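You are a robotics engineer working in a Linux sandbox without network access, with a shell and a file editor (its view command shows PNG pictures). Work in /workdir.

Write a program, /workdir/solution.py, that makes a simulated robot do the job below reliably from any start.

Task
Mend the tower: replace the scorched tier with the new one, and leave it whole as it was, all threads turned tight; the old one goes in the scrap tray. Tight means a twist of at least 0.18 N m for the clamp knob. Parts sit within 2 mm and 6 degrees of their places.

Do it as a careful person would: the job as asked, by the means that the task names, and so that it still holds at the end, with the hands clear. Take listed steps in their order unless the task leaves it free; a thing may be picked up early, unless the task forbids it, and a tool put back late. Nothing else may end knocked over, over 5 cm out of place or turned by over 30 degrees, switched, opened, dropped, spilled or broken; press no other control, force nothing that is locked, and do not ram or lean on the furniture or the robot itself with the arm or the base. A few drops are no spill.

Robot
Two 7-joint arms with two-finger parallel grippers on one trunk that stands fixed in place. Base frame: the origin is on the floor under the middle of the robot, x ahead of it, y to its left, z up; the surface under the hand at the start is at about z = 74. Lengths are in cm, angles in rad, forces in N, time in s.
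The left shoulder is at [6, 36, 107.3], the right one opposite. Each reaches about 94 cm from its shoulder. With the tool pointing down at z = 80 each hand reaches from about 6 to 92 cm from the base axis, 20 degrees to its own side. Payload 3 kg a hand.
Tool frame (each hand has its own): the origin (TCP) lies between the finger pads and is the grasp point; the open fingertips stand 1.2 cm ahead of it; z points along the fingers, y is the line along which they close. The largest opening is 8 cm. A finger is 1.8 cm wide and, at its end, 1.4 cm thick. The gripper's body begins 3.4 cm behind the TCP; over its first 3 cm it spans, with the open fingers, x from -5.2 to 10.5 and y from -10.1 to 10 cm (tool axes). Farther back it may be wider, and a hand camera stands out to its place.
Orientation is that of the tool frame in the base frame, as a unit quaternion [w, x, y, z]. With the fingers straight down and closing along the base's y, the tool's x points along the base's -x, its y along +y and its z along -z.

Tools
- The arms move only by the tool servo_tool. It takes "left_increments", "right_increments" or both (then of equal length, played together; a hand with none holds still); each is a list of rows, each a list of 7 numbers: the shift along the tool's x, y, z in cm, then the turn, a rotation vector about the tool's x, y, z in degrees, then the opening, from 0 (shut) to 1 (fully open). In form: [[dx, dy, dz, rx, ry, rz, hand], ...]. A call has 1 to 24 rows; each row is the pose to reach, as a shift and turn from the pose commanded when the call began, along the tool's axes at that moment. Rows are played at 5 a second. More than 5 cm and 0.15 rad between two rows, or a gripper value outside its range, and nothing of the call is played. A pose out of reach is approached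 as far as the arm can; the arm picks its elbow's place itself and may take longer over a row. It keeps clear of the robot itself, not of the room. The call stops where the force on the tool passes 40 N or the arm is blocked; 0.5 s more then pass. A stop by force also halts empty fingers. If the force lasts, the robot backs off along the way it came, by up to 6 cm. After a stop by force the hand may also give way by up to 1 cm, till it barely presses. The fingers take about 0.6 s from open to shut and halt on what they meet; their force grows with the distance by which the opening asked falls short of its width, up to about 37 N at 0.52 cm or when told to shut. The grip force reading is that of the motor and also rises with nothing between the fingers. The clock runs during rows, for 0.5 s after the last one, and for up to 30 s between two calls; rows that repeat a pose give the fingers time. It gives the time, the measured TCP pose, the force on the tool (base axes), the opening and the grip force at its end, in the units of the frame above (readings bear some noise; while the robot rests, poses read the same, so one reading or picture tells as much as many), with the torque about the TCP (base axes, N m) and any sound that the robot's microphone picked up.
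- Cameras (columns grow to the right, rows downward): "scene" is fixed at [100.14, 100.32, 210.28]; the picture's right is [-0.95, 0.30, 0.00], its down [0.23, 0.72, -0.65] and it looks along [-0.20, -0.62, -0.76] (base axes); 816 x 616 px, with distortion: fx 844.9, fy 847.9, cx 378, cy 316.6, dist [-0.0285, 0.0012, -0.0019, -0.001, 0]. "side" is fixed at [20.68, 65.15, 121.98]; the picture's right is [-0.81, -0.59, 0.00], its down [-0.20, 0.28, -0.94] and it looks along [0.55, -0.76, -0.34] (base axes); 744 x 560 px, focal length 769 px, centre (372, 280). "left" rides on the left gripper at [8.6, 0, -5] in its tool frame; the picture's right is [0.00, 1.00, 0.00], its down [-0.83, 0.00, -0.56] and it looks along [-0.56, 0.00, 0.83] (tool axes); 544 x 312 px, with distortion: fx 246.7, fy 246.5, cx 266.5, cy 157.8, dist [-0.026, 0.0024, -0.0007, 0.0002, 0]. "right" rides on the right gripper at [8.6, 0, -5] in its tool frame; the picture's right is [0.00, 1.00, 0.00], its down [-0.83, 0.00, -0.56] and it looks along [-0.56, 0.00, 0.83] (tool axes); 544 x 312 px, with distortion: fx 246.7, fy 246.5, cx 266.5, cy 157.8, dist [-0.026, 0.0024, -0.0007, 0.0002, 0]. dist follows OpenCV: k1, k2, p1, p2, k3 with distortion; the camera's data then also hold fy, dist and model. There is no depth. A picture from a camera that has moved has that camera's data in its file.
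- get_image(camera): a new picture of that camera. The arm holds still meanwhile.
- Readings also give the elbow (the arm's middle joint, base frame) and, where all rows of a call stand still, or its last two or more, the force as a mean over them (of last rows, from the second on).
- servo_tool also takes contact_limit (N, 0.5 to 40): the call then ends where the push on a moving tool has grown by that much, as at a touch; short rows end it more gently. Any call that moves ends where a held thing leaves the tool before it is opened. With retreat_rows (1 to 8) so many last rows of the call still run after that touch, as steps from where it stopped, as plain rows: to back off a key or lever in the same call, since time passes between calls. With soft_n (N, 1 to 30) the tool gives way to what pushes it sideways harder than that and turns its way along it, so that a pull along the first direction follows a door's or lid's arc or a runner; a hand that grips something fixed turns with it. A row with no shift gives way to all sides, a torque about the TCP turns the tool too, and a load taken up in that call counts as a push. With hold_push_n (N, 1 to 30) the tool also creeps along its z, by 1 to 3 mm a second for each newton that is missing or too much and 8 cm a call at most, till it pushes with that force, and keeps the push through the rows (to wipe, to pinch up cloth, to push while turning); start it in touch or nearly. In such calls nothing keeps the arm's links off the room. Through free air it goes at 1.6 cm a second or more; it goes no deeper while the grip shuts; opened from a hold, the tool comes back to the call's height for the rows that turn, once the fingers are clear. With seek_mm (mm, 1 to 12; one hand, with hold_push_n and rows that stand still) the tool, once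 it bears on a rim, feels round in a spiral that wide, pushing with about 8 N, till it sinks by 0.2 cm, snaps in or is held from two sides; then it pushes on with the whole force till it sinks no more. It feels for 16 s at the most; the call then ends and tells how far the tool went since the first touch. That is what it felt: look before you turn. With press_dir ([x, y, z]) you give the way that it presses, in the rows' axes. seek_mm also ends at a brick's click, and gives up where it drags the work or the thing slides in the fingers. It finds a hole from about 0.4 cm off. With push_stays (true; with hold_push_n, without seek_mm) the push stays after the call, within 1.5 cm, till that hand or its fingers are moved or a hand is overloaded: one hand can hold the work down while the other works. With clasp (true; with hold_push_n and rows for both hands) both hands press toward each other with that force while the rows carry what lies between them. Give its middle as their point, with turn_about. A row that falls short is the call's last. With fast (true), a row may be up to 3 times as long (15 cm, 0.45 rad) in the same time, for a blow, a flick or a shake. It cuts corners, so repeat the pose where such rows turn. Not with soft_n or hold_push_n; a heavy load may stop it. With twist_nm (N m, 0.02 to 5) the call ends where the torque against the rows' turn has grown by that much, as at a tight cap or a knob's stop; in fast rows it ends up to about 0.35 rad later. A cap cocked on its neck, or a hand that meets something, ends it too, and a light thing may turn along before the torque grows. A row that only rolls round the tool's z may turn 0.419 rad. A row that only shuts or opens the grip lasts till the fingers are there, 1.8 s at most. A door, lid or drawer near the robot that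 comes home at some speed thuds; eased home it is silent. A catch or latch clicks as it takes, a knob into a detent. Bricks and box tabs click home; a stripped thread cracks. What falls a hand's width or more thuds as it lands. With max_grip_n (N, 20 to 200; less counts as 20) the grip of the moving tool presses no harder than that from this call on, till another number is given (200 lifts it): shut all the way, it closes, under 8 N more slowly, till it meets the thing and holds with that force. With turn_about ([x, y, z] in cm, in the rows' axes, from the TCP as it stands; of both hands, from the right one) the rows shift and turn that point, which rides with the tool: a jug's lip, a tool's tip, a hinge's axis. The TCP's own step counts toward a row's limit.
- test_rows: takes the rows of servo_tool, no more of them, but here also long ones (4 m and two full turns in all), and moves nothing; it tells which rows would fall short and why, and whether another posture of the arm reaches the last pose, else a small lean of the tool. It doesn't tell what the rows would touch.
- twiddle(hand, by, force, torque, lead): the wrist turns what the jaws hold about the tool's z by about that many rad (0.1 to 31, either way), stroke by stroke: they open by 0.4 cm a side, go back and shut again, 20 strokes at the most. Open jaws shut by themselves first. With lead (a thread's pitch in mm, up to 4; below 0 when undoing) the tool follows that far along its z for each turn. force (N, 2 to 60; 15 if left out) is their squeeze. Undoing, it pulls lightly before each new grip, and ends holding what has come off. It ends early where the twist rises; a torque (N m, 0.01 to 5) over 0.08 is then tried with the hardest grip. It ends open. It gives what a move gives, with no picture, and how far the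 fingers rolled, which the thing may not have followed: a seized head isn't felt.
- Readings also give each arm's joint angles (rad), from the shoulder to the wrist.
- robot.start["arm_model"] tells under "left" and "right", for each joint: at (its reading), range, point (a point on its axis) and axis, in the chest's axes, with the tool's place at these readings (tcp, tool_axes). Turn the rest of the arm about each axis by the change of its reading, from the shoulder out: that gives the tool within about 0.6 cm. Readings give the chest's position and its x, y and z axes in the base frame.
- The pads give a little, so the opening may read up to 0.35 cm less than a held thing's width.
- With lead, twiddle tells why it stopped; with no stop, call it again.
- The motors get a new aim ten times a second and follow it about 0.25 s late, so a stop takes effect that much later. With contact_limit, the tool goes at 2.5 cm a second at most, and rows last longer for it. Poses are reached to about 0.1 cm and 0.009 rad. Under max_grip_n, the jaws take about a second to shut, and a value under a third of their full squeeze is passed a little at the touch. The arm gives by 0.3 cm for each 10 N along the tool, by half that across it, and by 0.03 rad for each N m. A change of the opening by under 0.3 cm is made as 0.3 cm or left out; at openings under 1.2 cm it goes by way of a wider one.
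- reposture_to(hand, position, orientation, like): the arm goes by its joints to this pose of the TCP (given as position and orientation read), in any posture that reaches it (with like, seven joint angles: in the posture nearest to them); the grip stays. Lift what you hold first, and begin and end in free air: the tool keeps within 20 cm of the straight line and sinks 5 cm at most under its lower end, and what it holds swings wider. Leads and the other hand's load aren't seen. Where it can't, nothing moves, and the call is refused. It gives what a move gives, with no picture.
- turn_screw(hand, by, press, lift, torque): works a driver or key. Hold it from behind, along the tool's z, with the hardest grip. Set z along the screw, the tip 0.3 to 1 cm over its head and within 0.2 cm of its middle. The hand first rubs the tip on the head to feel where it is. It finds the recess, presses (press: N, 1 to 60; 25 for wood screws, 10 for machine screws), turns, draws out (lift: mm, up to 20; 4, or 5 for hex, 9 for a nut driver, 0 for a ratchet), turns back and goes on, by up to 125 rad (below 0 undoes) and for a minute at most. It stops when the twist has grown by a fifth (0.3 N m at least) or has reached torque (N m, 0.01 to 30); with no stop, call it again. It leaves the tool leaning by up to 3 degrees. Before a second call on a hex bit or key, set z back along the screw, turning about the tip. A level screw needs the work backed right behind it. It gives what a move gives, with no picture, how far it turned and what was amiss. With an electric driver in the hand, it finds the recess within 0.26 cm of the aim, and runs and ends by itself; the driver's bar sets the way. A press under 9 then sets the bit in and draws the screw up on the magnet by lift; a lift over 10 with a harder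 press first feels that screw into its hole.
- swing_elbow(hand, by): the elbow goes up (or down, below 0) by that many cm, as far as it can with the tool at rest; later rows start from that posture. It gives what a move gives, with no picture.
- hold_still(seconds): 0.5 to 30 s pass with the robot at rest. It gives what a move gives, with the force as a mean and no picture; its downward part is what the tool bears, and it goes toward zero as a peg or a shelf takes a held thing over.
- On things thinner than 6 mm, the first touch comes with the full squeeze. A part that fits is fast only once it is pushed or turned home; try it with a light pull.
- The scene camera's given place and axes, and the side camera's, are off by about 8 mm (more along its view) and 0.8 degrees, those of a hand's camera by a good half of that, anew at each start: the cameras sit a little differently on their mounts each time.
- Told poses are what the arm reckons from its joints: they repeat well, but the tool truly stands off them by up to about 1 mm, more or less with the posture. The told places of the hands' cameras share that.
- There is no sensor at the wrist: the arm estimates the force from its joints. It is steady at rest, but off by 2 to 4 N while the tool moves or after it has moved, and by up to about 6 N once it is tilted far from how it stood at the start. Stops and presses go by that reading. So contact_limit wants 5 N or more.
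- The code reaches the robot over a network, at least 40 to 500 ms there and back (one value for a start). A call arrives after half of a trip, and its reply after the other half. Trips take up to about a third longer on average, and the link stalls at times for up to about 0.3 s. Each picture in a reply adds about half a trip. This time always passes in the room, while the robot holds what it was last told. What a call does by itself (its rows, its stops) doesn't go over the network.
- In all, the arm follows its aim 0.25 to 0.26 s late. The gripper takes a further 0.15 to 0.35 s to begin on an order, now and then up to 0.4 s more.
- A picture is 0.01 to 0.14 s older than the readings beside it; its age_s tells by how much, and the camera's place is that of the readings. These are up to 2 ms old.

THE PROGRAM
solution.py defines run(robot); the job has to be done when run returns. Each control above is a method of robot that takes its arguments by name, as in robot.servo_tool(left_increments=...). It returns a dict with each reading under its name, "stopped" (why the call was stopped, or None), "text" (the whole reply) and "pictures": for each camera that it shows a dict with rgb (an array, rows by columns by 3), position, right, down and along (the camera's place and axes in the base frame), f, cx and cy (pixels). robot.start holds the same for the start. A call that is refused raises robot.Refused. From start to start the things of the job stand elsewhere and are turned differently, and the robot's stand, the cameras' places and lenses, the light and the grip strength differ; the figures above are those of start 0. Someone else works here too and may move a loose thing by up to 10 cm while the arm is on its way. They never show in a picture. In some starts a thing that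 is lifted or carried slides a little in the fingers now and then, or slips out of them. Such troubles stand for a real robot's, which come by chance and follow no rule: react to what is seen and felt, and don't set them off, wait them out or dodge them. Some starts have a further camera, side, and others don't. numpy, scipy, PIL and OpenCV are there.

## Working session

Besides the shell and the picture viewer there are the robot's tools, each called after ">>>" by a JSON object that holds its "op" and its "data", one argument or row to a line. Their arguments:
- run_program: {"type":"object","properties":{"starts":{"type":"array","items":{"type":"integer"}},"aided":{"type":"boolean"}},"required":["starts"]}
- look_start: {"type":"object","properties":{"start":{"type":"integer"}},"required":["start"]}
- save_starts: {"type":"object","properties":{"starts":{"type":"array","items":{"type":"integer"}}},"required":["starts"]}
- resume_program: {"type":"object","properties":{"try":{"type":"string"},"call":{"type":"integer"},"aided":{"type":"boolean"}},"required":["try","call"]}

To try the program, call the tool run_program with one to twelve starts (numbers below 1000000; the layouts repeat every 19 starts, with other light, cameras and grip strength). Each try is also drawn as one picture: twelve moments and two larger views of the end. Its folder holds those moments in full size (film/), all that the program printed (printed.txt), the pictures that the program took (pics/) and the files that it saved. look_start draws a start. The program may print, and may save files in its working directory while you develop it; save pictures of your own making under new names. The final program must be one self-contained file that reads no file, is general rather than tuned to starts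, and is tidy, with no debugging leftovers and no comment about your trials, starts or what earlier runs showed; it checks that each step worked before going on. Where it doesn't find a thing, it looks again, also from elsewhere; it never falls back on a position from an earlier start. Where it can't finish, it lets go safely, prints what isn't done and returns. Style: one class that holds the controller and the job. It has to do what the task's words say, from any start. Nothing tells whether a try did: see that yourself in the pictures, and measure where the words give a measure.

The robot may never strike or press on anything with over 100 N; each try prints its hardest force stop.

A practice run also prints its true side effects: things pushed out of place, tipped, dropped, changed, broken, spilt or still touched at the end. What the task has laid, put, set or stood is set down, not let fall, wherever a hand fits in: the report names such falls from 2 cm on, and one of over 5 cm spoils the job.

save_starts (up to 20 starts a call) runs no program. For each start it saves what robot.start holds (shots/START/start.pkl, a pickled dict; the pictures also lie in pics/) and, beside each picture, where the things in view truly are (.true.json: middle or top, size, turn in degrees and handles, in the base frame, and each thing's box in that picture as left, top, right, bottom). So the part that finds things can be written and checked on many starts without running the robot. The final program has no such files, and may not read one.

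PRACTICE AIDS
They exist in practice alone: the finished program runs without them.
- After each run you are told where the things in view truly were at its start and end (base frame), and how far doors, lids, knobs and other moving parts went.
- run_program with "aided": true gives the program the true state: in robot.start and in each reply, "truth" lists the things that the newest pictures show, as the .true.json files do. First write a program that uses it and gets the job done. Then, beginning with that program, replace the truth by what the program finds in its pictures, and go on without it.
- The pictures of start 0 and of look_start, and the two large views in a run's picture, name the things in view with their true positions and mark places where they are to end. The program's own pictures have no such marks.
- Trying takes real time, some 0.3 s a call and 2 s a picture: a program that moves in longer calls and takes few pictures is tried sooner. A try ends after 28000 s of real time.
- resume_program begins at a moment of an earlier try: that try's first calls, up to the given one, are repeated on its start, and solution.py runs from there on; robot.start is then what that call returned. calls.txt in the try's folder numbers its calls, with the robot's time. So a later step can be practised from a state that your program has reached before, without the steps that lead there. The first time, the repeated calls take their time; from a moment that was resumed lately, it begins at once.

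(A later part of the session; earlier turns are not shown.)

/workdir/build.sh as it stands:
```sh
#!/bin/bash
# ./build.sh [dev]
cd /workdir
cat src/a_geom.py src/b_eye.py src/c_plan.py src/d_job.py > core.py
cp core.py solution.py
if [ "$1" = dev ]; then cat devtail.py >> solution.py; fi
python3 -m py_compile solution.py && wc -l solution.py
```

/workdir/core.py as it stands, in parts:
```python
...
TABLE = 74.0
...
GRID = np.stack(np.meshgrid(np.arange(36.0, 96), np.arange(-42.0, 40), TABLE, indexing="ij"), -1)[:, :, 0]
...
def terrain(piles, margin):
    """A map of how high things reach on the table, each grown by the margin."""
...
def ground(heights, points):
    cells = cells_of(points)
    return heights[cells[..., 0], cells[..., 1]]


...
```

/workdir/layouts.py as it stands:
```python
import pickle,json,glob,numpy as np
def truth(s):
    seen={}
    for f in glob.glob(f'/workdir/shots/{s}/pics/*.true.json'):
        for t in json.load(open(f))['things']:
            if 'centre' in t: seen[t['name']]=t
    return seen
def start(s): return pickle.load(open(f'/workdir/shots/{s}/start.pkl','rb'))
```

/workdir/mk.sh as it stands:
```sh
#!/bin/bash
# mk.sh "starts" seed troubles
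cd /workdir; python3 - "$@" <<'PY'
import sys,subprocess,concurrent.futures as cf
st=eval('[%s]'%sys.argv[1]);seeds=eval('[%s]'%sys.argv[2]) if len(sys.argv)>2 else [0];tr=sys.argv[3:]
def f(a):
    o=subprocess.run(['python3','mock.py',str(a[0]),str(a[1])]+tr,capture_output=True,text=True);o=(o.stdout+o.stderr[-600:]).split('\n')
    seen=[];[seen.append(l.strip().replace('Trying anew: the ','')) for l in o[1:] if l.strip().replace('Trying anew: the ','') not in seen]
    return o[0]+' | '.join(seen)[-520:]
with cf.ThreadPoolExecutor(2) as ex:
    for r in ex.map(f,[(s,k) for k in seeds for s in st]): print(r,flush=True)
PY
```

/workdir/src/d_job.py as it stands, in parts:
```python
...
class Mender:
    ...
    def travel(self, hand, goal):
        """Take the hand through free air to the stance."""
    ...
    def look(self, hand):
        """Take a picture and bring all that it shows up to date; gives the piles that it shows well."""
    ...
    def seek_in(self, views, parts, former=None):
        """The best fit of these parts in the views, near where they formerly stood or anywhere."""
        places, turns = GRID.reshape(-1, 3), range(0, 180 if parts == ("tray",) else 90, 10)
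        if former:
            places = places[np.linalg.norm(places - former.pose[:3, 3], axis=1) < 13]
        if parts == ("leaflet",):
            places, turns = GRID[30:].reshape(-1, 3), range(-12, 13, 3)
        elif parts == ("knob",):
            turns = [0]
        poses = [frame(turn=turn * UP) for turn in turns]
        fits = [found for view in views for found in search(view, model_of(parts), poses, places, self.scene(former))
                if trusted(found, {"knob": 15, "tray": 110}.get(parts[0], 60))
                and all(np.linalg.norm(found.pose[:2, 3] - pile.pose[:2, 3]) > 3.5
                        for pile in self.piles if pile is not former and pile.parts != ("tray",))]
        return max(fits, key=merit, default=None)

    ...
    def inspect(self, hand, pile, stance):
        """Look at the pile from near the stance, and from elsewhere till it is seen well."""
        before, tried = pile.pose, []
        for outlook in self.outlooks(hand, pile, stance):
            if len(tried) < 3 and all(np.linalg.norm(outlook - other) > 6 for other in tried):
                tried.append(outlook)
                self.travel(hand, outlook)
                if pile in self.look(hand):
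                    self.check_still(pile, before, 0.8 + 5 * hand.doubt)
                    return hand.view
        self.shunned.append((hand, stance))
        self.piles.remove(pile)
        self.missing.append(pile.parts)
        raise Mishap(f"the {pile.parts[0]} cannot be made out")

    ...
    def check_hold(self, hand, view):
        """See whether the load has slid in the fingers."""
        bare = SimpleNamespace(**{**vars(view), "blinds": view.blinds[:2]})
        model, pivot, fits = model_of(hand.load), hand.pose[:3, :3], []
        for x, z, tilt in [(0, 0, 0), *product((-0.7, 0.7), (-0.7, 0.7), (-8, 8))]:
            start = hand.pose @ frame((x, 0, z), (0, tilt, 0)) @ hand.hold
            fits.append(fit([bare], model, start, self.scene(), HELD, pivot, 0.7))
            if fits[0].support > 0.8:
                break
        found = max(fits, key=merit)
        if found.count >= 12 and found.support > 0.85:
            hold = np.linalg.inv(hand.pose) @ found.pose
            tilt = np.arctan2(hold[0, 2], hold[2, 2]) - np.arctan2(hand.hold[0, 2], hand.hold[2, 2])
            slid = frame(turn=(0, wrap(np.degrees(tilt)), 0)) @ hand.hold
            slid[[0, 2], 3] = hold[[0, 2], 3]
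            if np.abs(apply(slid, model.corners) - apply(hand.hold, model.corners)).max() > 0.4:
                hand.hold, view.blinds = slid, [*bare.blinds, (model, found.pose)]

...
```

```bash
cd /workdir && cat mock.py; cat pv.py; cat t6.py; ls runs
```

```text
"""kinematic mock: python3 mock.py start[,start..] [seed] [troubles]"""
import sys,os,time,pickle,io,contextlib
os.environ['OMP_NUM_THREADS']=os.environ['OPENBLAS_NUM_THREADS']='1'
exec(open('/workdir/core.py').read());exec(open('/workdir/devtail.py').read())
cv2.setNumThreads(1)
from layouts import truth,start
SAVE=bool(os.environ.get("SAVE"))
ORDER=('foot','scorched','new','socket','charger','lid','knob')
LOGS=np.log(np.array([60,100,82])+10.)
def colour(t):
    m=np.array([LOGS.mean(),LOGS[0]-LOGS[1],LOGS[2]-LOGS[1]])+t;g=m[0]-(m[1]+m[2])/3
    return np.clip(np.exp([g+m[1],g,g+m[2]])-10,0,255)
PAL=np.array([colour(t[:3]) for t in TONES]+[[120,120,120]])
class Refused(Exception): pass
class Mock:
    Refused=Refused
    def __init__(s,n,seed,trouble):
        s.rng=rng=np.random.default_rng(n+1000*seed);st=start(n);tr={**truth((n+19)%38),**truth(n)};s.trouble=trouble
        s.t=0;s.ev=[];s.P={};s.st=st;s.thread=6.0;s.tight=True;s.calls=0;s.moved=0;s.slips=0
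        j=rng.uniform(-1,1,(3,3))*(3,3,180)*(seed>0 and 'j' in trouble)
        for k,v in NAMES.items():
            t=tr.get(v)
            if k=='leaflet':
                t=t or dict(centre=[100,15,0],yaw=-90)
                s.P[k]=frame([*t['centre'][:2],74],(t['yaw']+90)*UP)@frame((-9.65,0,0))
            else:
                t=t or dict(centre=[43,2.7],foot_top_z=[74],yaw=10)
                d=j[0]*(0,0,1) if k not in('new','tray') else j[1]*(.5,.5,1) if k=='new' else j[2]*0
                s.P[k]=frame([t['centre'][0]+d[0],t['centre'][1]+d[1],round(t['foot_top_z'][0],1)],(t['yaw']+d[2])*UP)
        s.P0=dict(s.P);s.rod=['scorched','socket','charger','lid','knob']
        s.H={}
        for h in('left','right'):
            a=make_hand(st,h);a.q=np.array(st[h+'_joint angles']);a.T=forward(a,a.q)[0];a.o=8.01;a.held={};a.on=False
            a.err=frame(rng.normal(0,1,3)*(.15,.15,.35),rng.normal(0,.25,3));s.H[h]=a
            p=st['pictures'][h];c=frame(p['position']);c[:3,:3]=np.c_[p['right'],p['down'],p['along']]
            c[:3,:3]=Rotation.from_matrix(c[:3,:3]).as_matrix();a.cam=np.linalg.inv(a.T)@c
            v=make_view(p,np.eye(4),0,[]);v.pose=np.eye(4)
            a.rays=rays_through(v,np.indices(v.size[::-1])[::-1].reshape(2,-1).T.astype(float))
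        s.start=dict(s.reply(),arm_model=st['arm_model'],pictures={h:s.picture(h) for h in s.H})
    def event(s,m):
        if not s.ev or s.ev[-1][1]!=m: s.ev.append((round(s.t),m))
    def picture(s,h):
        a=s.H[h];c=a.T@a.cam;tc=c@a.err;R=a.rays@tc[:3,:3].T
        sc=[(model_of((k,)),T) for k,T in s.P.items()]+[(finger_model(),a.T@frame(turn=t*UP)@frame((0,a.o/2,0))) for t in(0,180)]
        d,p=cast(sc,tc[:3,3],R)
        g=tc[:3,3]+R*((74-tc[2,3])/np.minimum(R[:,2],-1e-6))[:,None]
        p[(p==MAT)&((g[:,0]>110)|(g[:,0]<32)|(g[:,1]<-55)|(g[:,1]>90))]=WHITE
        im=cv2.GaussianBlur(PAL[p].reshape(312,544,3).astype(np.float32),(0,0),.7)+s.rng.normal(0,2,(312,544,3))
        return dict(s.st['pictures'][h],rgb=im.clip(0,255).astype(np.uint8),position=c[:3,3],right=c[:3,0],down=c[:3,1],along=c[:3,2])
    def truth(s):
        return [dict(name=NAMES[k],centre=apply(T,model_of((k,)).centre).round(2).tolist(),yaw=round(yaw_of(T)),tilt=round(np.degrees(np.arccos(min(1,T[2,2]))))) for k,T in s.P.items()]
    def reply(s,stopped=None):
        r={'time':s.t,'stopped':stopped,'text':'','chest position':s.st['chest position'],'truth':s.truth()}
        for h,a in s.H.items():
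            r.update({h+'_position':a.T[:3,3].round(2).tolist(),h+'_orientation':np.roll(Rotation.from_matrix(a.T[:3,:3]).as_quat(),1).round(3).tolist(),h+'_opening':round(a.o,2),h+'_ft_force':[0,0,0],h+'_torque':[0,0,0],h+'_joint angles':a.q.round(3).tolist(),h+'_elbow':forward(a,a.q)[1][3].tolist()})
        return r
    def get_image(s,camera):
        s.t+=.4;return dict(pictures={camera:s.picture(camera)},truth=s.truth(),time=s.t)
    def ik(s,a,T):
        q=a.q.copy()
        for _ in range(30):
            P,pts,ax=forward(a,q);e=np.r_[(T[:3,3]-P[:3,3])/30,Rotation.from_matrix(T[:3,:3]@P[:3,:3].T).as_rotvec()]
            if abs(e).max()<.002: return q
            J=np.c_[np.cross(ax,P[:3,3]-pts)/30,ax].T;d=J.T@np.linalg.solve(J@J.T+3e-4*np.eye(6),e)
            q2=np.clip(q+d*min(1,.3/abs(d).max()),*a.ranges.T)
            if (q2==a.ranges.T).any(): s.event('joint limit %s %s'%(a.name,np.flatnonzero((q2==a.ranges.T).any(0))+1))
            q=q2
    def seat(s,k):
        return 76+height_of(s.rod)+(.6-.1*s.thread if k=='knob' else 0)
    def floor(s,T,k=None):
        l=apply(np.linalg.inv(s.P['tray']),T[:3,3])
        return 74.4 if abs(l[0])<7.5 and abs(l[1])<6 else 74
    def collide(s,a):
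        pts=hand_points(a.T);pts[:6]=apply(a.T,np.r_[box((-1,1),(-a.o/2-1.4,a.o/2+1.4),[1.2]),box([0],(-a.o/2-2.5,a.o/2+2.5),[-1.8])])
        _,J,_=forward(a,a.q);arm=J[4]+np.linspace(0,.6,4)[:,None]*(J[3]-J[4])-6*UP
        pts=np.vstack([pts,arm]);n=len(pts)
        if a.held and not a.on: pts=np.vstack([pts]+[apply(s.P[k],model_of((k,)).corners[::3]*(.97,.97,.9)+.15*UP) for k in a.held])
        if pts[:n,2].min()<74: s.event('HIT table '+a.name)
        if pts[:,1].min()<-52 or J[3,1]<-40.5: s.event('HIT wall')
        for k,T in s.P.items():
            if k in a.held: continue
            l=apply(np.linalg.inv(T),pts)
            for pl,*_ in model_of((k,)).solids:
                i=np.flatnonzero((l@pl[:,:3].T+pl[:,3]).max(1)<-.05)
                if k=='tray': i=i[(abs(l[i,:2])>(6.5,5)).any(1)]
                if len(i): s.event('HIT %s by %s %s'%(k,a.name,'load' if i[0]>=n else 'arm' if i[0]>=n-4 else 'hand'))
        for b in s.H.values():
            if b is not a:
                Jb=forward(b,b.q)[1];o=np.vstack([hand_points(b.T),Jb[3:]])
                if np.linalg.norm(np.r_[pts[:n],J[3:]][:,None]-o,axis=2).min()<4: s.event('HIT other arm')
    def go(s,a,T):
        """-> None ok, 'contact', 'short'"""
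        if a.held:
            k=next(iter(a.held));B=T@a.held[k];old=s.P[k];d=np.linalg.norm(B[:2,3]-s.P['foot'][:2,3])
            if k=='knob' and a.on and B[2,3]>76+height_of(s.rod)+.6-.1*s.thread+.25 and s.thread>0: return 'contact'
            if k=='knob' and a.on and B[2,3]<76+height_of(s.rod)+.8:
                s.thread=np.clip(s.thread-wrap(np.degrees(np.arctan2(B[1,0],B[0,0])-np.arctan2(old[1,0],old[0,0])))/360,0,6)
                s.tight&=s.thread>=6
            if B[2,3]>88: a.on=False
            elif d<2.7 and not a.on:
                if d>.17: return 'contact'
                a.on=True
            if a.on and d>.45: s.event('ROD BENT');return 'contact'
            if a.on and k!='knob' and B[2,3]<min(old[2,3],s.seat(k)+.5) and abs(wrap(yaw_of(B)-yaw_of(s.P['foot']),90))>3: return 'contact'
            if B[2,3]<old[2,3] and B[2,3]<(s.seat(k)-.3*(k=='knob' and s.thread>0) if a.on else s.floor(B))-.08: return 'contact'
        q=s.ik(a,T)
        if q is None: return 'short'
        a.q,a.T=q,T
        for k,Hd in a.held.items(): s.P[k]=T@Hd
    def stack(s,k):
        return [m for m in ORDER[ORDER.index(k):] if np.linalg.norm(s.P[m][:2,3]-s.P[k][:2,3])<1 and s.P[m][2,3]>=s.P[k][2,3]]
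    def drop(s,a,slip=False):
        ks=list(a.held);k=ks[0];B=s.P[k];z=s.seat(k) if a.on else s.floor(B);fall=B[2,3]-z
        if fall>1 and not slip: s.event('FALL %s %.1f'%(k,fall))
        if a.on: N=frame([*s.P['foot'][:2,3],z],(yaw_of(B) if k=='knob' else yaw_of(B)+wrap(yaw_of(s.P['foot'])-yaw_of(B),90))*UP);s.rod+=ks
        elif B[2,2]<.5 and not slip or B[2,2]<.95 and not slip:
            i=np.argmax(abs(B[2,:3]));N=B.copy();r=np.cross(B[:3,i]*np.sign(B[2,i]),UP);N[:3,:3]=Rotation.from_rotvec(r).as_matrix()@B[:3,:3]
            N[2,3]-=apply(N,model_of((k,)).corners)[:,2].min()-s.floor(B)
        else: N=frame([*B[:2,3]+s.rng.normal(0,.3*fall**.5 if fall>1 else 0,2),z],(yaw_of(B)+s.rng.normal(0,5*(fall>1)))*UP)
        if slip and not a.on and 't' in s.trouble and fall>3:
            for m in ks:
                for _ in range(50):
                    N=frame([*B[:2,3]+s.rng.normal(0,4,2),0],s.rng.uniform(0,360)*UP)@frame(turn=(s.rng.choice([0,90,180] if m!='lid' else [0,180]),0,0))
                    if all(np.linalg.norm(N[:2,3]-s.P[o][:2,3])>(11 if o in('foot','tray') else 8) for o in s.P if o not in ks[ks.index(m):]) and N[0,3]<s.P['leaflet'][0,3]-5: break
                N[2,3]=74-apply(N,model_of((m,)).corners)[:,2].min();s.P[m]=N
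        else:
            for m in ks: s.P[m]=N@np.linalg.inv(B)@s.P[m]
        a.held={};a.on=False
    def grip(s,a,o):
        if a.held and o>a.w: s.drop(a)
        if not a.held and o<a.o:
            for k in ORDER[1:]:
                w=2.9 if k=='knob' else 5.37;l=apply(np.linalg.inv(s.P[k]),a.T[:3,3])
                if o<w and np.linalg.norm(l[:2])<w/2+.3 and 0<l[2]<RISE[k]+(.5 if k in('lid','knob') else 0):
                    a.on=k in s.rod;ks=s.stack(k);a.w=w
                    off=(np.linalg.inv(a.T)@s.P[k]@np.r_[model_of((k,)).centre,1])[1]
                    if abs(off)>.35: s.event('off-centre grip %s %.2f'%(k,off))
                    if k!='knob' and abs(wrap(yaw_of(s.P[k])-stance_of(a.T)[3],90))>4: s.event('askew grip '+k)
                    a.held={m:frame((0,-off*(not a.on),0))@np.linalg.inv(a.T)@s.P[m] for m in ks}
                    s.rod=[m for m in s.rod if m not in ks];break
        a.o=a.w if a.held else o
    def troubles(s,a,dist):
        if 'm' in s.trouble and s.moved<2 and dist>12 and s.rng.random()<.06:
            held=[k for b in s.H.values() for k in b.held]
            k=s.rng.choice([k for k in s.P if k!='leaflet' and s.P[k][2,3]<74.1 and k not in held])
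            ks=['foot']+s.rod if k=='foot' else ['tray']+['scorched']*(s.floor(s.P['scorched'])>74 and 'scorched' not in held) if k=='tray' else s.stack(k)
            for _ in range(30):
                w=s.rng.uniform(0,6.3);c=s.P[k][:3,3];n=c+s.rng.uniform(4,10)*np.array([np.cos(w),np.sin(w),0])
                r=lambda m:9 if m in('foot','tray') else 4
                if 44<n[0]<min(s.P['leaflet'][0,3]-r(k),82) and all(np.linalg.norm(n[:2]-s.P[o][:2,3])>r(k)+r(o) for o in s.P if o not in ks+held+['leaflet']) and all(np.linalg.norm(b.T[:3,3]-x)>15 for b in s.H.values() for x in(c,n)):
                    M=frame(n,s.rng.uniform(-20,20)*UP)@frame(-c)
                    for m in ks: s.P[m]=M@s.P[m]
                    s.moved+=1;s.event('(moved %s)'%k);break
        if a.held and dist>2 and not (a.on and 'knob' in a.held):
            if 's' in s.trouble and s.slips<2 and s.rng.random()<.08:
                s.event('(slip %s)'%next(iter(a.held)));s.slips+=1;s.drop(a,True);return True
            if 'd' in s.trouble and not a.on and s.rng.random()<.15:
                M=frame(s.rng.normal(0,.25,3)*(1,0,1),(0,s.rng.normal(0,4),0));s.event('(slide)')
                a.held={k:M@T for k,T in a.held.items()}
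    def servo_tool(s,left_increments=None,right_increments=None,contact_limit=None,hold_push_n=None,seek_mm=None,press_dir=None,**kw):
        a=s.H['left' if left_increments else 'right'];rows=np.array(left_increments or right_increments);s.t+=.8
        assert 1<=len(rows)<=24
        T0=a.T;Ts=[T0]+[T0@frame(r[:3],r[3:6]) for r in rows]
        for A,B in zip(Ts,Ts[1:]):
            D=np.linalg.inv(A)@B;rv=Rotation.from_matrix(D[:3,:3]).as_rotvec()
            if np.linalg.norm(D[:3,3])>5 or np.linalg.norm(rv)>(.419 if abs(rv[:2]).max()<1e-4 else .15): s.event('refused');raise Refused('row too long')
        if (rows[:,6]<0).any() or (rows[:,6]>1).any(): raise Refused('grip')
        if seek_mm:
            s.t+=8;k=next(iter(a.held));d=s.P['foot'][:3,3]-s.P[k][:3,3];d[2]=0;s.event('(seek %.2f)'%np.linalg.norm(d))
            if np.linalg.norm(d)<seek_mm/10+.1:
                s.go(a,frame(d)@a.T)
                for _ in range(80):
                    if s.go(a,frame(-.1*UP)@a.T): return s.reply('it sank and bears again')
            return s.reply()
        dist=np.linalg.norm(Ts[-1][:3,3]-T0[:3,3]);when=s.rng.integers(len(rows))
        for i,(A,B,r) in enumerate(zip(Ts,Ts[1:],rows)):
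            s.t+=.2;s.grip(a,r[6]*8);D=np.linalg.inv(A)@B;rv=Rotation.from_matrix(D[:3,:3]).as_rotvec(degrees=True)
            n=int(np.linalg.norm(D[:3,3])/(.08 if contact_limit and a.held else 1.5))+1
            for k in range(1,n+1):
                why=s.go(a,A@frame(D[:3,3]*k/n,rv*k/n))
                if why=='short': s.event('short '+a.name);return s.reply()
                if why:
                    if not contact_limit: s.event('HARD contact')
                    return s.reply('the force on the tool changed by as much as was asked')
                if k==n or not contact_limit: s.collide(a)
            if i==when and s.troubles(a,dist):
                a.o=r[6]*8;return s.reply('the held thing left the tool')
        return s.reply()
    def reposture_to(s,hand,position,orientation,like=None):
        a=s.H[hand];T=frame(position);T[:3,:3]=Rotation.from_quat(np.roll(orientation,-1)).as_matrix();q0=a.q;a.q=np.array(like);q=s.ik(a,T);s.t+=2
        if q is None: a.q=q0;raise Refused('no posture')
        dev=0
        for k in np.linspace(0,1,8):
            a.q=q0+k*(q-q0);a.T=forward(a,a.q)[0];dev=max(dev,np.linalg.norm(a.T[:3,3]-position))
            for m,Hd in a.held.items(): s.P[m]=a.T@Hd
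            s.collide(a)
        if dev>1: s.event('(reposture dev %.1f)'%dev)
        return s.reply()
    def twiddle(s,hand,by,force=15,torque=None,lead=0):
        a=s.H[hand];s.grip(a,0);s.t+=8
        if 'knob' not in a.held or not a.on: s.event('twiddle on nothing');s.grip(a,4.5);return s.reply()
        d=min(by/6.283,6-s.thread);s.thread+=d;s.t+=38*d;s.grip(a,4.5);s.go(a,frame(-.1*d*UP)@a.T)
        if s.thread>=6-1e-6: s.tight=True;return s.reply('the twist at the wrist rose to the torque asked for')
        return s.reply()
    def verdict(s):
        return s.rod==list(MENDED[1:]) and s.tight and s.floor(s.P['scorched'])>74 and not any(a.held for a in s.H.values())
if __name__=='__main__':
    seed=int(sys.argv[2]) if len(sys.argv)>2 else 0;trouble=sys.argv[3] if len(sys.argv)>3 else ''
    for n in eval('[%s]'%sys.argv[1]):
        d='/workdir/mk/%d_%d'%(n,seed);os.makedirs(d,exist_ok=True);os.chdir(d);m=Mock(n,seed,trouble);o=io.StringIO()
        with contextlib.redirect_stdout(o): run(m)
        print(n,seed,'OK ' if m.verdict() else 'FAIL',m.ev[:14],'\n   '+o.getvalue().strip()[-700:].replace('\n','\n   '),flush=True)
"""pv.py out.png pkl... : pictures with the believed piles drawn"""
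from t6 import *
def show(f,sc=2):
    p=pickle.load(open(f,'rb'));v=loadv(f,p['mount'],p['doubt'])
    im=cv2.resize(p['rgb'][...,::-1],None,fx=sc,fy=sc,interpolation=cv2.INTER_CUBIC)
    items=[(model_of(q['parts']),q['pose']) for q in p['piles']];bl=v.blinds
    for k,(m,T) in enumerate(items+bl[2:]):
        v.blinds=bl if k<len(items) else bl[:2]
        P,N,pa=visible_edges(v,m,T,items[:k]+items[k+1:])
        if not len(P): continue
        px=project(v,apply(T,P));d,w=match_edges(v,px,N,pa,2)
        for q,dd,ww in zip(px,d,w):
            cv2.circle(im,tuple(int(x) for x in ((q+.5)*sc-.5)*16),16,(0,255,0) if abs(dd)<1 and ww>.15 else (0,0,255) if ww>.15 else (255,0,255),-1,cv2.LINE_AA,4)
    cv2.putText(im,f[-8:-4],(5,20),0,.7,(0,255,255),2)
    return im
if __name__=='__main__':
    fs=sys.argv[2:];ims=[show(f,2 if len(fs)<3 else 1.25 if len(fs)<9 else 1) for f in fs];c=1 if len(ims)<3 else 2 if len(ims)<9 else 3
    while len(ims)%c: ims.append(0*ims[0])
    cv2.imwrite(sys.argv[1],np.vstack([np.hstack(ims[i:i+c]) for i in range(0,len(ims),c)]))
import pickle,sys,glob
exec(open('core.py').read())
from scipy.optimize import least_squares
np.set_printoptions(precision=2,suppress=True,linewidth=200)
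NAMES = {"foot": "tower foot", "new": "new tier", "socket": "socket tier", "charger": "charger tier", "lid": "tower lid","knob": "clamp knob", "scorched": "scorched tier", "tray": "scrap tray", "leaflet": "tower leaflet"}
def loadv(f,mount=np.eye(4),doubt=.4):
    p=pickle.load(open(f,'rb'))
    bl=[(finger_model(), p['tool'] @ frame(turn=turn * UP) @ frame((0, p['opening'] / 2, 0))) for turn in (0, 180)]
    if p['load']: bl.append((model_of(p['load']),p['tool']@p['hold']))
    v=make_view(p,mount,doubt,bl);v.p=p;return v
def tp(p,parts):
    t=p['truth'][NAMES[parts[0]]]
    return frame(np.array(t['centre'])-model_of(parts[:1]).centre*[0,0,1],t['yaw']*UP)
if __name__=='__main__':
  for n in range(3,30):
    v=loadv('runs/015_start8/v%03d.pkl'%n);p=v.p
    sc=[(model_of(q['parts']),tp(p,q['parts']) if q['parts'][0]!='leaflet' else q['pose']) for q in p['piles']]
    for s in sc: s[1][2,3]=round(s[1][2,3]-.02,1) if s[1][2,3]>74.2 else 74
    for k,q in enumerate(p['piles']):
        if q['parts'][0] in('leaflet','tray','knob'): continue
        f=fit([v],*sc[k],sc[:k]+sc[k+1:],slack=(.03,.03,.01,.03,.03,.4),span=1.0)
        if f.count>150: print(n,stance_of(p['tool']).round(),q['parts'][0],len(q['parts']),f.count,'%.2f'%f.support,f.mount[:3,3],Rotation.from_matrix(f.mount[:3,:3]).as_rotvec(degrees=True))
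002_start12
003_start0
004_start8
006_start8
007_start8
008_start8
009_start8
010_start8
011_start8
012_start8
013_start8
014_start8
015_start8
016_start8
017_start8
018_start1
018_start13
018_start4
018_start8
```

```bash
cd /workdir && sed -n 262,280p src/d_job.py; for r in 018_start1 018_start4 018_start8 018_start13; do echo $r; grep HOLD runs/$r/log.txt | sed -E 's/ +/ /g; s/\[ /[/g' | sed -E 's/^(.*look v[0-9]+ \[[^]]*\]) \| (HOLD[^;]*);?.*/\1 \2/' | cut -c1-200; done
```

```text
    def survey(self):
        """Look for what is missing, from one place after another."""
        active = min(self.hands, key=lambda hand: hand.stance[2])
        views, self.views = self.views or [self.view(active)], []
        self.identify(views)
        for place, hand in product(OVERVIEWS, self.hands):
            if self.missing and not any(other.load for other in self.hands if other is not hand):
                self.make_room(hand)
                self.travel(hand, np.multiply(place, (1, hand.side, 1, hand.side, 1.0)))
                self.identify([self.view(hand)])
        self.missing = [parts for parts in self.missing if parts != ("leaflet",)]
        if self.missing:
            raise Mishap(f"the {self.missing[0][0]} is nowhere to be seen")

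    def outlooks(self, hand, pile, stance):
        """Stances near this one and turned like it that show the pile, the best first."""
        ahead = np.array([np.cos(np.radians(stance[3])), np.sin(np.radians(stance[3])), 0])
        shifts = box((-5, 0, 5, 9.5, 15, 20), (-9, -4.5, 0, 4.5, 9), (2, 5.5, 10.5, 15)) @ [-ahead, np.cross(UP, ahead), UP]
        stances = np.vstack([self.entry(hand, stance), stance + np.pad(shifts, ((0, 0), (0, 2)))])
018_start1
 128 look v011 [68. 9. 91. -15. 90.] HOLD n16 s0.88 d[0.02 -0.08 0.11] r[0.4 1.2 0. ] knob [-0.04 0.06 0.01] y-32
 133 look v012 [58. -3. 78. 15. 89.] HOLD n19 s0.84 d[0.02 -0.09 0.13] r[0.2 1. 0. ] knob [-0.06 0.06 0.06] y-32
 165 look v016 [68. 10. 92. -86. 30.] HOLD n46 s1.00 d[0.04 -0.01 -0.03] r[-0.3 0.2 0.2] sock [-0.07 0.06 0.02] y1
 170 look v017 [49. 13. 79. -90. 30.] HOLD n46 s1.00 d[0.11 0.09 -0.05] r[-0.3 0.1 -0. ] sock [0.04 0.08 -0.03] y0
 195 look v021 [68. 10. 92. -87. 30.] HOLD n100 s0.99 d[0.07 -0.03 -0.1 ] r[0.8 -1.1 0.1] scor [-0.05 0.07 0.01] y-1
 200 look v022 [52. -17. 79. -89. 30.] HOLD n103 s1.00 d[0.01 0.04 -0.11] r[0.1 -1.3 -0.3] scor [-0.02 0.11 0.07] y-0
 251 look v029 [52. -18. 80. -90. 70.] HOLD n148 s0.91 d[-0.02 -0.05 0.01] r[0.2 -1.6 -0.2] scor [-0.05 0.02 -0.01] y0
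 256 look v030 [75. -13. 88. -111. 70.] HOLD n146 s0.88 d[-0.06 0.01 0.05] r[0.1 -1.4 -0.2] scor [0.08 0.01 0.04] y0
 258 look v031 [73. -18. 81. -111. 69.] HOLD n147 s0.89 d[-0.05 0.01 0.05] r[0. -1.2 -0.2] scor [-0. 0.02 0.05] y-0
 288 look v035 [79. -0. 80. 19. 40.] HOLD n98 s1.00 d[0.06 -0.13 -0.15] r[-0.1 -2.3 0.3] new [-0.03 0.03 -0.06] y1
 294 look v036 [57. 4. 84. 3. 40.] HOLD n98 s1.00 d[0.01 -0.14 -0.17] r[-0.1 -2.4 0.3] new [-0. 0.01 -0.06] y0
 297 look v037 [67. 9. 93. 4. 39.] HOLD n98 s1.00 d[-0.04 -0.1 -0.19] r[-0. -2.3 0.4] new [0.04 0.07 0.04] y1
 343 look v041 [49. 13. 80. -90. 30.] HOLD n45 s1.00 d[0. 0.03 -0.05] r[-0.1 -0.2 -0.3] sock [-0.04 0.09 0.08] y0
 346 look v042 [58. 25. 84. -86. 30.] HOLD n38 s0.97 d[-0. 0.05 -0.06] r[-0.1 -0.2 -0.2] sock [-0.03 0.06 0.04] y-0
 350 look v043 [68. 10. 93. -87. 30.] HOLD n45 s1.00 d[0.03 0.02 0.03] r[-0.1 0. 0.1] sock [0.02 0.08 0.02] y0
 392 look v047 [58. -3. 79. 15. 90.] HOLD n16 s0.88 d[-0.03 -0.09 0.03] r[0.4 1.2 0. ] knob [0.01 0.05 -0.06] y-32
 396 look v048 [68. 9. 100. 15. 90.] HOLD n16 s0.88 d[0.07 -0.08 0.03] r[0.4 0.6 0. ] knob [-0.02 0.07 -0.05] y-32
 400 look v049 [68. 9. 92. 15. 90.] HOLD n15 s0.87 d[-0.01 -0.13 0. ] r[0.4 0.7 0. ] knob [-0.02 -0.01 -0.04] y-32
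018_start4
 92 look v008 [70. 10. 91. -14. 90.] HOLD n19 s0.95 d[0.07 0.1 0.19] r[-0.1 1.1 0. ] knob [-0. -0.04 0.11] y27
 96 look v009 [61. -3. 79. 0. 90.] HOLD n21 s0.90 d[0.08 0.07 0.2 ] r[-0.4 1.2 0. ] knob [-0.02 -0.02 0.11] y27
 118 look v013 [69. 9. 92. 26. 30.] HOLD n43 s1.00 d[-0.02 0.04 0.02] r[0.4 0.2 -0.1] sock [0.06 0.07 -0.01] y-0
 121 look v014 [51. 8. 79. 30. 30.] HOLD n43 s1.00 d[0.02 0.07 0.04] r[0.4 0.6 -0.3] sock [0.03 0.04 -0.01] y0
 142 look v018 [69. 9. 92. 25. 30.] HOLD n102 s1.00 d[0.01 0.05 -0.06] r[0.4 -1.3 0.4] scor [0.11 0.01 0.07] y0
 147 look v019 [63. -21. 79. 0. 30.] HOLD n102 s1.00 d[0.02 0.06 -0.08] r[0.4 -1.4 0.5] scor [0.1 -0.05 0. ] y0
 187 look v026 [64. -21. 80. -180. 90.] HOLD n105 s0.92 d[-0.13 0.02 0.02] r[0.1 -1.9 0.3] scor [-0.05 -0.08 0.04] y0
 190 look v027 [80. -26. 88. 179. 90.] HOLD n104 s0.92 d[-0.15 -0.01 0.01] r[0.2 -2.2 0.6] scor [0.01 -0.08 -0.01] y0
 192 look v028 [80. -17. 88. 179. 90.] HOLD n105 s0.90 d[-0.15 0.05 0.01] r[-0.2 -2.2 0.2] scor [-0.01 -0.03 -0.02] y0
 194 look v029 [79. -21. 81. 179. 90.] HOLD n105 s0.93 d[-0.18 -0.02 0.02] r[-0. -2.3 0.4] scor [-0.01 -0.05 0.01] y0
 218 look v033 [74. -3. 80. 10. 30.] HOLD n102 s1.00 d[0.04 0.08 -0.13] r[0.3 -1.1 0.2] new [0.08 0.09 -0.07] y0
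 220 look v034 [62. 1. 84. 25. 30.] HOLD n102 s1.00 d[0.04 0.07 -0.1 ] r[0.2 -1.1 -0. ] new [0.05 0.01 -0. ] y-1
 223 look v035 [69. 9. 93. 25. 30.] HOLD n102 s1.00 d[0.05 0.08 -0.12] r[0.2 -1.1 0. ] new [0.08 0.07 -0.02] y0
 249 look v039 [51. 8. 80. 30. 30.] HOLD n43 s1.00 d[0.07 0.07 0.1 ] r[-0.4 0.8 0.1] sock [0.06 -0. 0.05] y0
 252 look v040 [55. 3. 84. 25. 30.] HOLD n33 s1.00 d[0.02 0.04 0.1 ] r[-0.4 0.3 0.4] sock [-0.01 0.08 0.03] y0
 255 look v041 [69. 9. 93. 25. 30.] HOLD n43 s1.00 d[-0.03 0.05 -0.04] r[-0.4 -0.8 0.3] sock [0.03 0. 0.02] y0
 289 look v045 [61. -3. 79. -0. 90.] HOLD n16 s1.00 d[-0.08 0.09 -0.02] r[-0.1 1. 0. ] knob [0.1 0.02 -0.15] y28
 293 look v046 [70. 9. 100. -0. 90.] HOLD n17 s1.00 d[-0.09 0.09 0.06] r[-0.4 1.4 0. ] knob [0.11 -0.01 -0.09] y28
 295 look v047 [70. 9. 92. 0. 90.] HOLD n15 s0.93 d[-0.08 0.08 -0.01] r[-0.2 0.9 -0. ] knob [0.06 -0.04 -0.13] y27
018_start8
 98 look v008 [65. 20. 91. -6. 90.] HOLD n18 s1.00 d[-0.08 0.01 -0.03] r[0.6 1.4 0. ] knob [0.13 0.04 0.02] y-21
 102 look v009 [73. 33. 78. 15. 90.] HOLD n18 s1.00 d[-0.06 -0.03 -0.15] r[0.4 0.8 0. ] knob [0.08 0.03 -0.11] y-21
 151 look v016 [63. 20. 92. 3. 30.] HOLD n44 s1.00 d[0.19 0.04 0.09] r[0.1 0. -0.5] sock [-0.1 0.07 -0.04] y0
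 155 look v017 [51. 15. 79. 0. 29.] HOLD n35 s1.00 d[0.17 0.02 0.16] r[0.2 0.1 -0.1] sock [-0.11 0.11 0.06] y0
 190 look v021 [64. 21. 92. -87. 30.] HOLD n104 s1.00 d[0.14 0.08 -0.2 ] r[0.4 -1.1 0.4] scor [-0.05 -0.06 -0.02] y-0
 199 look v022 [61. -23. 79. -90. 31.] HOLD n104 s1.00 d[0.11 0.15 -0.15] r[0.4 -1.2 0.3] scor [0.05 -0.04 0.02] y0
 227 look v026 [61. -24. 80. 179. 90.] HOLD n99 s0.92 d[-0.12 0.1 -0.02] r[0.3 -2.6 0. ] scor [-0.16 0.11 0.01] y-1
 231 look v027 [79. -20. 88. 180. 90.] HOLD n98 s0.93 d[-0.08 0.04 0.04] r[0.3 -2.8 0.1] scor [-0.07 0.1 0.1 ] y-0
 233 look v028 [79. -16. 81. -180. 90.] HOLD n99 s0.91 d[-0.14 0.06 -0.02] r[0.3 -2.9 0.2] scor [-0.16 0.14 0.05] y-1
 260 look v032 [64. -4. 80. -110. 40.] HOLD n102 s1.00 d[0.06 0.16 -0.17] r[0.2 -2.4 -0. ] new [-0.01 -0.04 0.05] y-1
 265 look v033 [64. 29. 86. -87. 40.] HOLD n102 s1.00 d[0.03 0.15 -0.22] r[0.1 -2.4 -0.2] new [0.01 -0.07 -0. ] y-0
 268 look v034 [64. 21. 93. -87. 40.] HOLD n102 s1.00 d[0.04 0.15 -0.23] r[0.1 -2.1 -0.3] new [0.06 -0.09 -0.02] y-0
 316 look v038 [51. 15. 80. -0. 30.] HOLD n33 s0.97 d[0.06 -0. -0.08] r[0.6 -0.3 -0.2] sock [0.11 0.04 -0.02] y-0
 318 look v039 [48. 20. 84. 2. 30.] HOLD n37 s1.00 d[0.11 0.01 0. ] r[0.5 -0.2 -0.2] sock [-0. 0.07 -0.01] y0
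 322 look v040 [63. 21. 93. 2. 30.] HOLD n41 s0.95 d[0.04 0.03 -0.04] r[0.4 -0. -0.4] sock [0.11 0.09 0.06] y0
 353 look v044 [73. 33. 79. 30. 90.] HOLD n15 s0.87 d[0.03 -0.04 0.03] r[0.4 1.9 -0. ] knob [-0.13 -0.06 -0.09] y-6
 357 look v045 [65. 21. 100. 30. 90.] HOLD n18 s0.94 d[0.05 -0.04 -0.01] r[0.1 1.2 -0. ] knob [-0.01 -0. -0.07] y-6
 360 look v046 [64. 20. 92. 30. 90.] HOLD n16 s1.00 d[0.17 -0.03 -0.09] r[0.1 1.1 -0. ] knob [-0.08 0.02 -0.09] y-7
018_start13
 106 look v008 [82. 13. 91. -8. 90.] HOLD n19 s0.89 d[0.06 -0.09 0.12] r[-0.1 1.4 -0. ] knob [-0.06 0.1 0. ] y-25
 111 look v009 [73. 27. 78. 0. 90.] HOLD n19 s0.84 d[0.05 -0.11 0.14] r[-0.1 1.8 0. ] knob [0.08 0.09 -0. ] y-25
 143 look v013 [82. 14. 92. -94. 30.] HOLD n43 s0.98 d[0.15 -0.03 -0.08] r[0.2 0.6 0.5] sock [0.03 -0.08 0.01] y-0
 147 look v014 [58. 22. 79. -90. 30.] HOLD n43 s1.00 d[0.18 -0.04 -0.08] r[0.3 0.7 0.4] sock [0.1 -0.04 -0.1 ] y-0
 178 look v018 [82. 13. 92. -4. 30.] HOLD n98 s0.97 d[0.19 -0.09 -0.3 ] r[-0.9 -1.6 -0.4] scor [0.35 -0.03 -0.05] y0
 184 look v019 [51. 9. 79. 15. 30.] HOLD n98 s0.97 d[0.17 -0.08 -0.2 ] r[-0.8 -1.6 -0.2] scor [0.32 0.06 -0.04] y1
 250 look v030 [52. 9. 80. -75. 90.] HOLD n95 s0.88 d[-0.12 -0.01 0.01] r[0.1 -1.8 -0.1] scor [-0.01 0. -0.05] y-0
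 254 look v031 [67. -8. 88. -112. 90.] HOLD n95 s0.88 d[-0.13 0.04 -0.04] r[0.5 -1.9 0.4] scor [0.02 0.05 -0.02] y0
 256 look v032 [63. -7. 81. -112. 90.] HOLD n95 s0.91 d[-0.14 0.03 -0.04] r[0.3 -2.2 0.2] scor [0.02 0.1 -0.04] y0
 289 look v036 [67. 9. 80. 72. 40.] HOLD n94 s0.99 d[-0. -0.07 -0.22] r[0.3 -2.8 0. ] new [0.16 0.25 -0.04] y0
 294 look v037 [73. 14. 86. -4. 40.] HOLD n93 s1.00 d[-0.07 -0.11 -0.23] r[0.3 -2.5 0. ] new [0.32 0.05 0.08] y-0
 299 look v038 [81. 13. 93. -5. 40.] HOLD n93 s1.00 d[-0.08 -0.16 -0.2 ] r[0.2 -2.7 -0.3] new [0.35 0.02 0.16] y-1
 343 look v042 [58. 22. 80. -90. 30.] HOLD n43 s1.00 d[0.14 -0.04 0. ] r[0.3 0.4 0.6] sock [0.16 -0.06 0.03] y-0
 347 look v043 [79. 29. 84. -94. 30.] HOLD n32 s1.00 d[0.13 -0.02 0.04] r[0.2 0.3 0.6] sock [0.05 0.02 0.08] y-0
 351 look v044 [82. 14. 93. -94. 30.] HOLD n42 s1.00 d[0.17 -0.03 0.04] r[0.3 0.5 0.7] sock [0.08 0.02 0.06] y-0
 403 look v048 [73. 27. 79. 60. 90.] HOLD n17 s0.82 d[0.08 -0.08 0.08] r[0.1 1.1 -0. ] knob [0.09 0.08 0.03] y35
 406 look v049 [76. 11. 91. 60. 90.] HOLD n18 s0.72 d[0.01 -0.1 0.03] r[0.1 0.5 -0. ] SLID knob [0.48 0.64 0.46] y36
 409 look v050 [82. 12. 91. 60. 94.] HOLD n15 s0.87 d[-0.18 -0.08 0.06] r[0.6 -2.4 0. ] knob [0.46 0.7 0.43] y35 tilt4
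```

```bash
cd /workdir && python3 pv.py v/a.png runs/018_start13/v008.pkl runs/018_start13/v009.pkl runs/018_start13/v048.pkl runs/018_start13/v049.pkl runs/018_start13/v013.pkl runs/018_start13/v018.pkl runs/018_start13/v030.pkl runs/018_start13/v036.pkl
```

```text
(no output)
```

View /workdir/v/a.png

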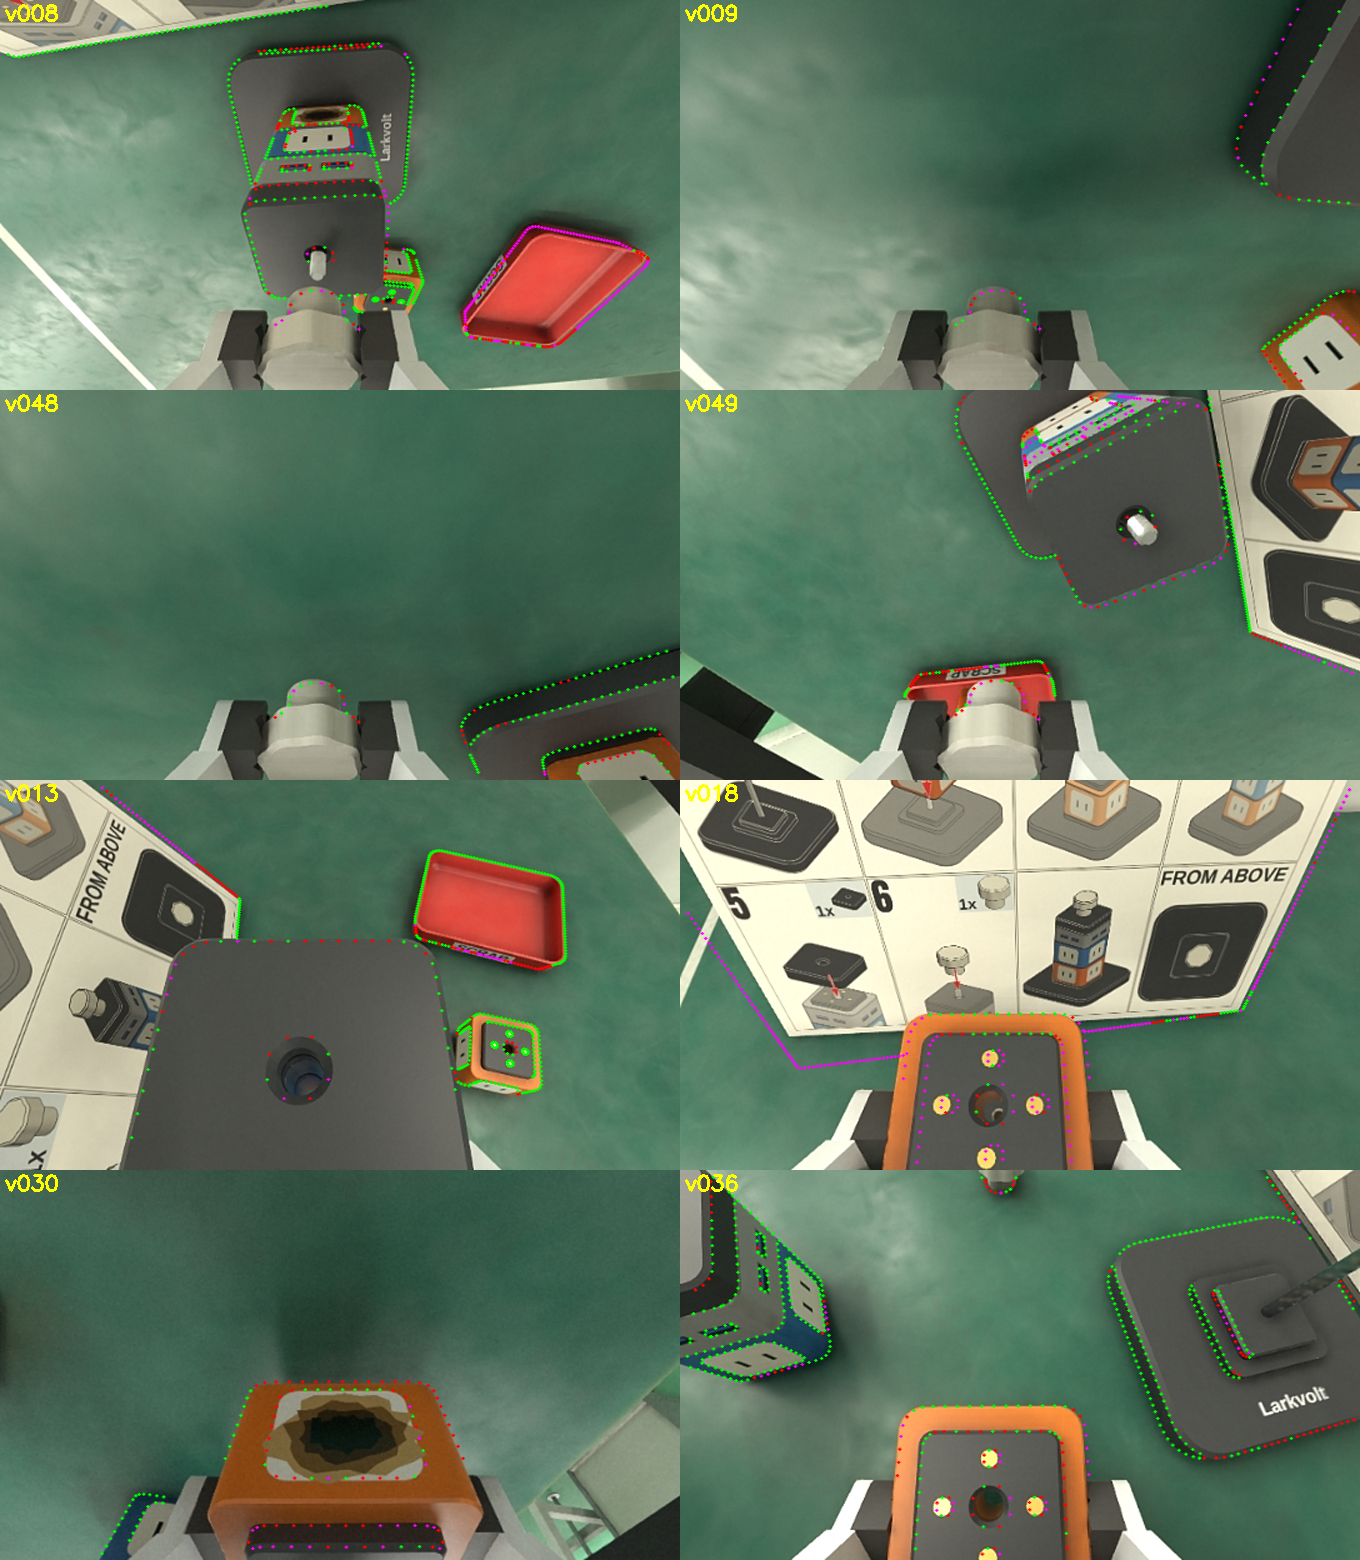

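```bash
cd /workdir && python3 - <<'E'
import re
s=open('src/d_job.py').read()
s=s.replace("""            if fits[0].support > 0.8:
                break
        found = max(fits, key=merit)
        if found.count >= 12 and found.support > 0.85:
""","""            if fits[0].support > 0.65:
                break
        found = max(fits, key=merit)
        if found.count >= 25 and found.support > 0.85:
""")
s=s.replace("""                self.travel(hand, outlook)
                if pile in self.look(hand):""","""                self.travel(hand, outlook)
                pile.error = max(pile.error, 0.5)
                if pile in self.look(hand):""")
s=s.replace("""        if parts == ("leaflet",):
            places, turns = GRID[30:]""","""        places = places[ground(terrain([pile for pile in self.piles if pile.parts == ("leaflet",)], 0), places) == TABLE]
        if parts == ("leaflet",):
            places, turns = GRID[30:]""")
open('src/d_job.py','w').write(s)
E
./build.sh dev && ./mk.sh "13,0" 0
```

```text
1492 solution.py
13 0 OK  [(160, 'HIT other arm')] Done. | robot 381 s, real 44 s, calls 184 | 
0 0 OK  [] Done. | robot 395 s, real 46 s, calls 185 | 
```

```bash
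cd /workdir && ls runs | tail -5 && grep -n "support > 0.65" src/d_job.py && wc -l solution.py
```

```text
017_start8
018_start1
018_start13
018_start4
018_start8
337:            if fits[0].support > 0.65:
1492 solution.py
```

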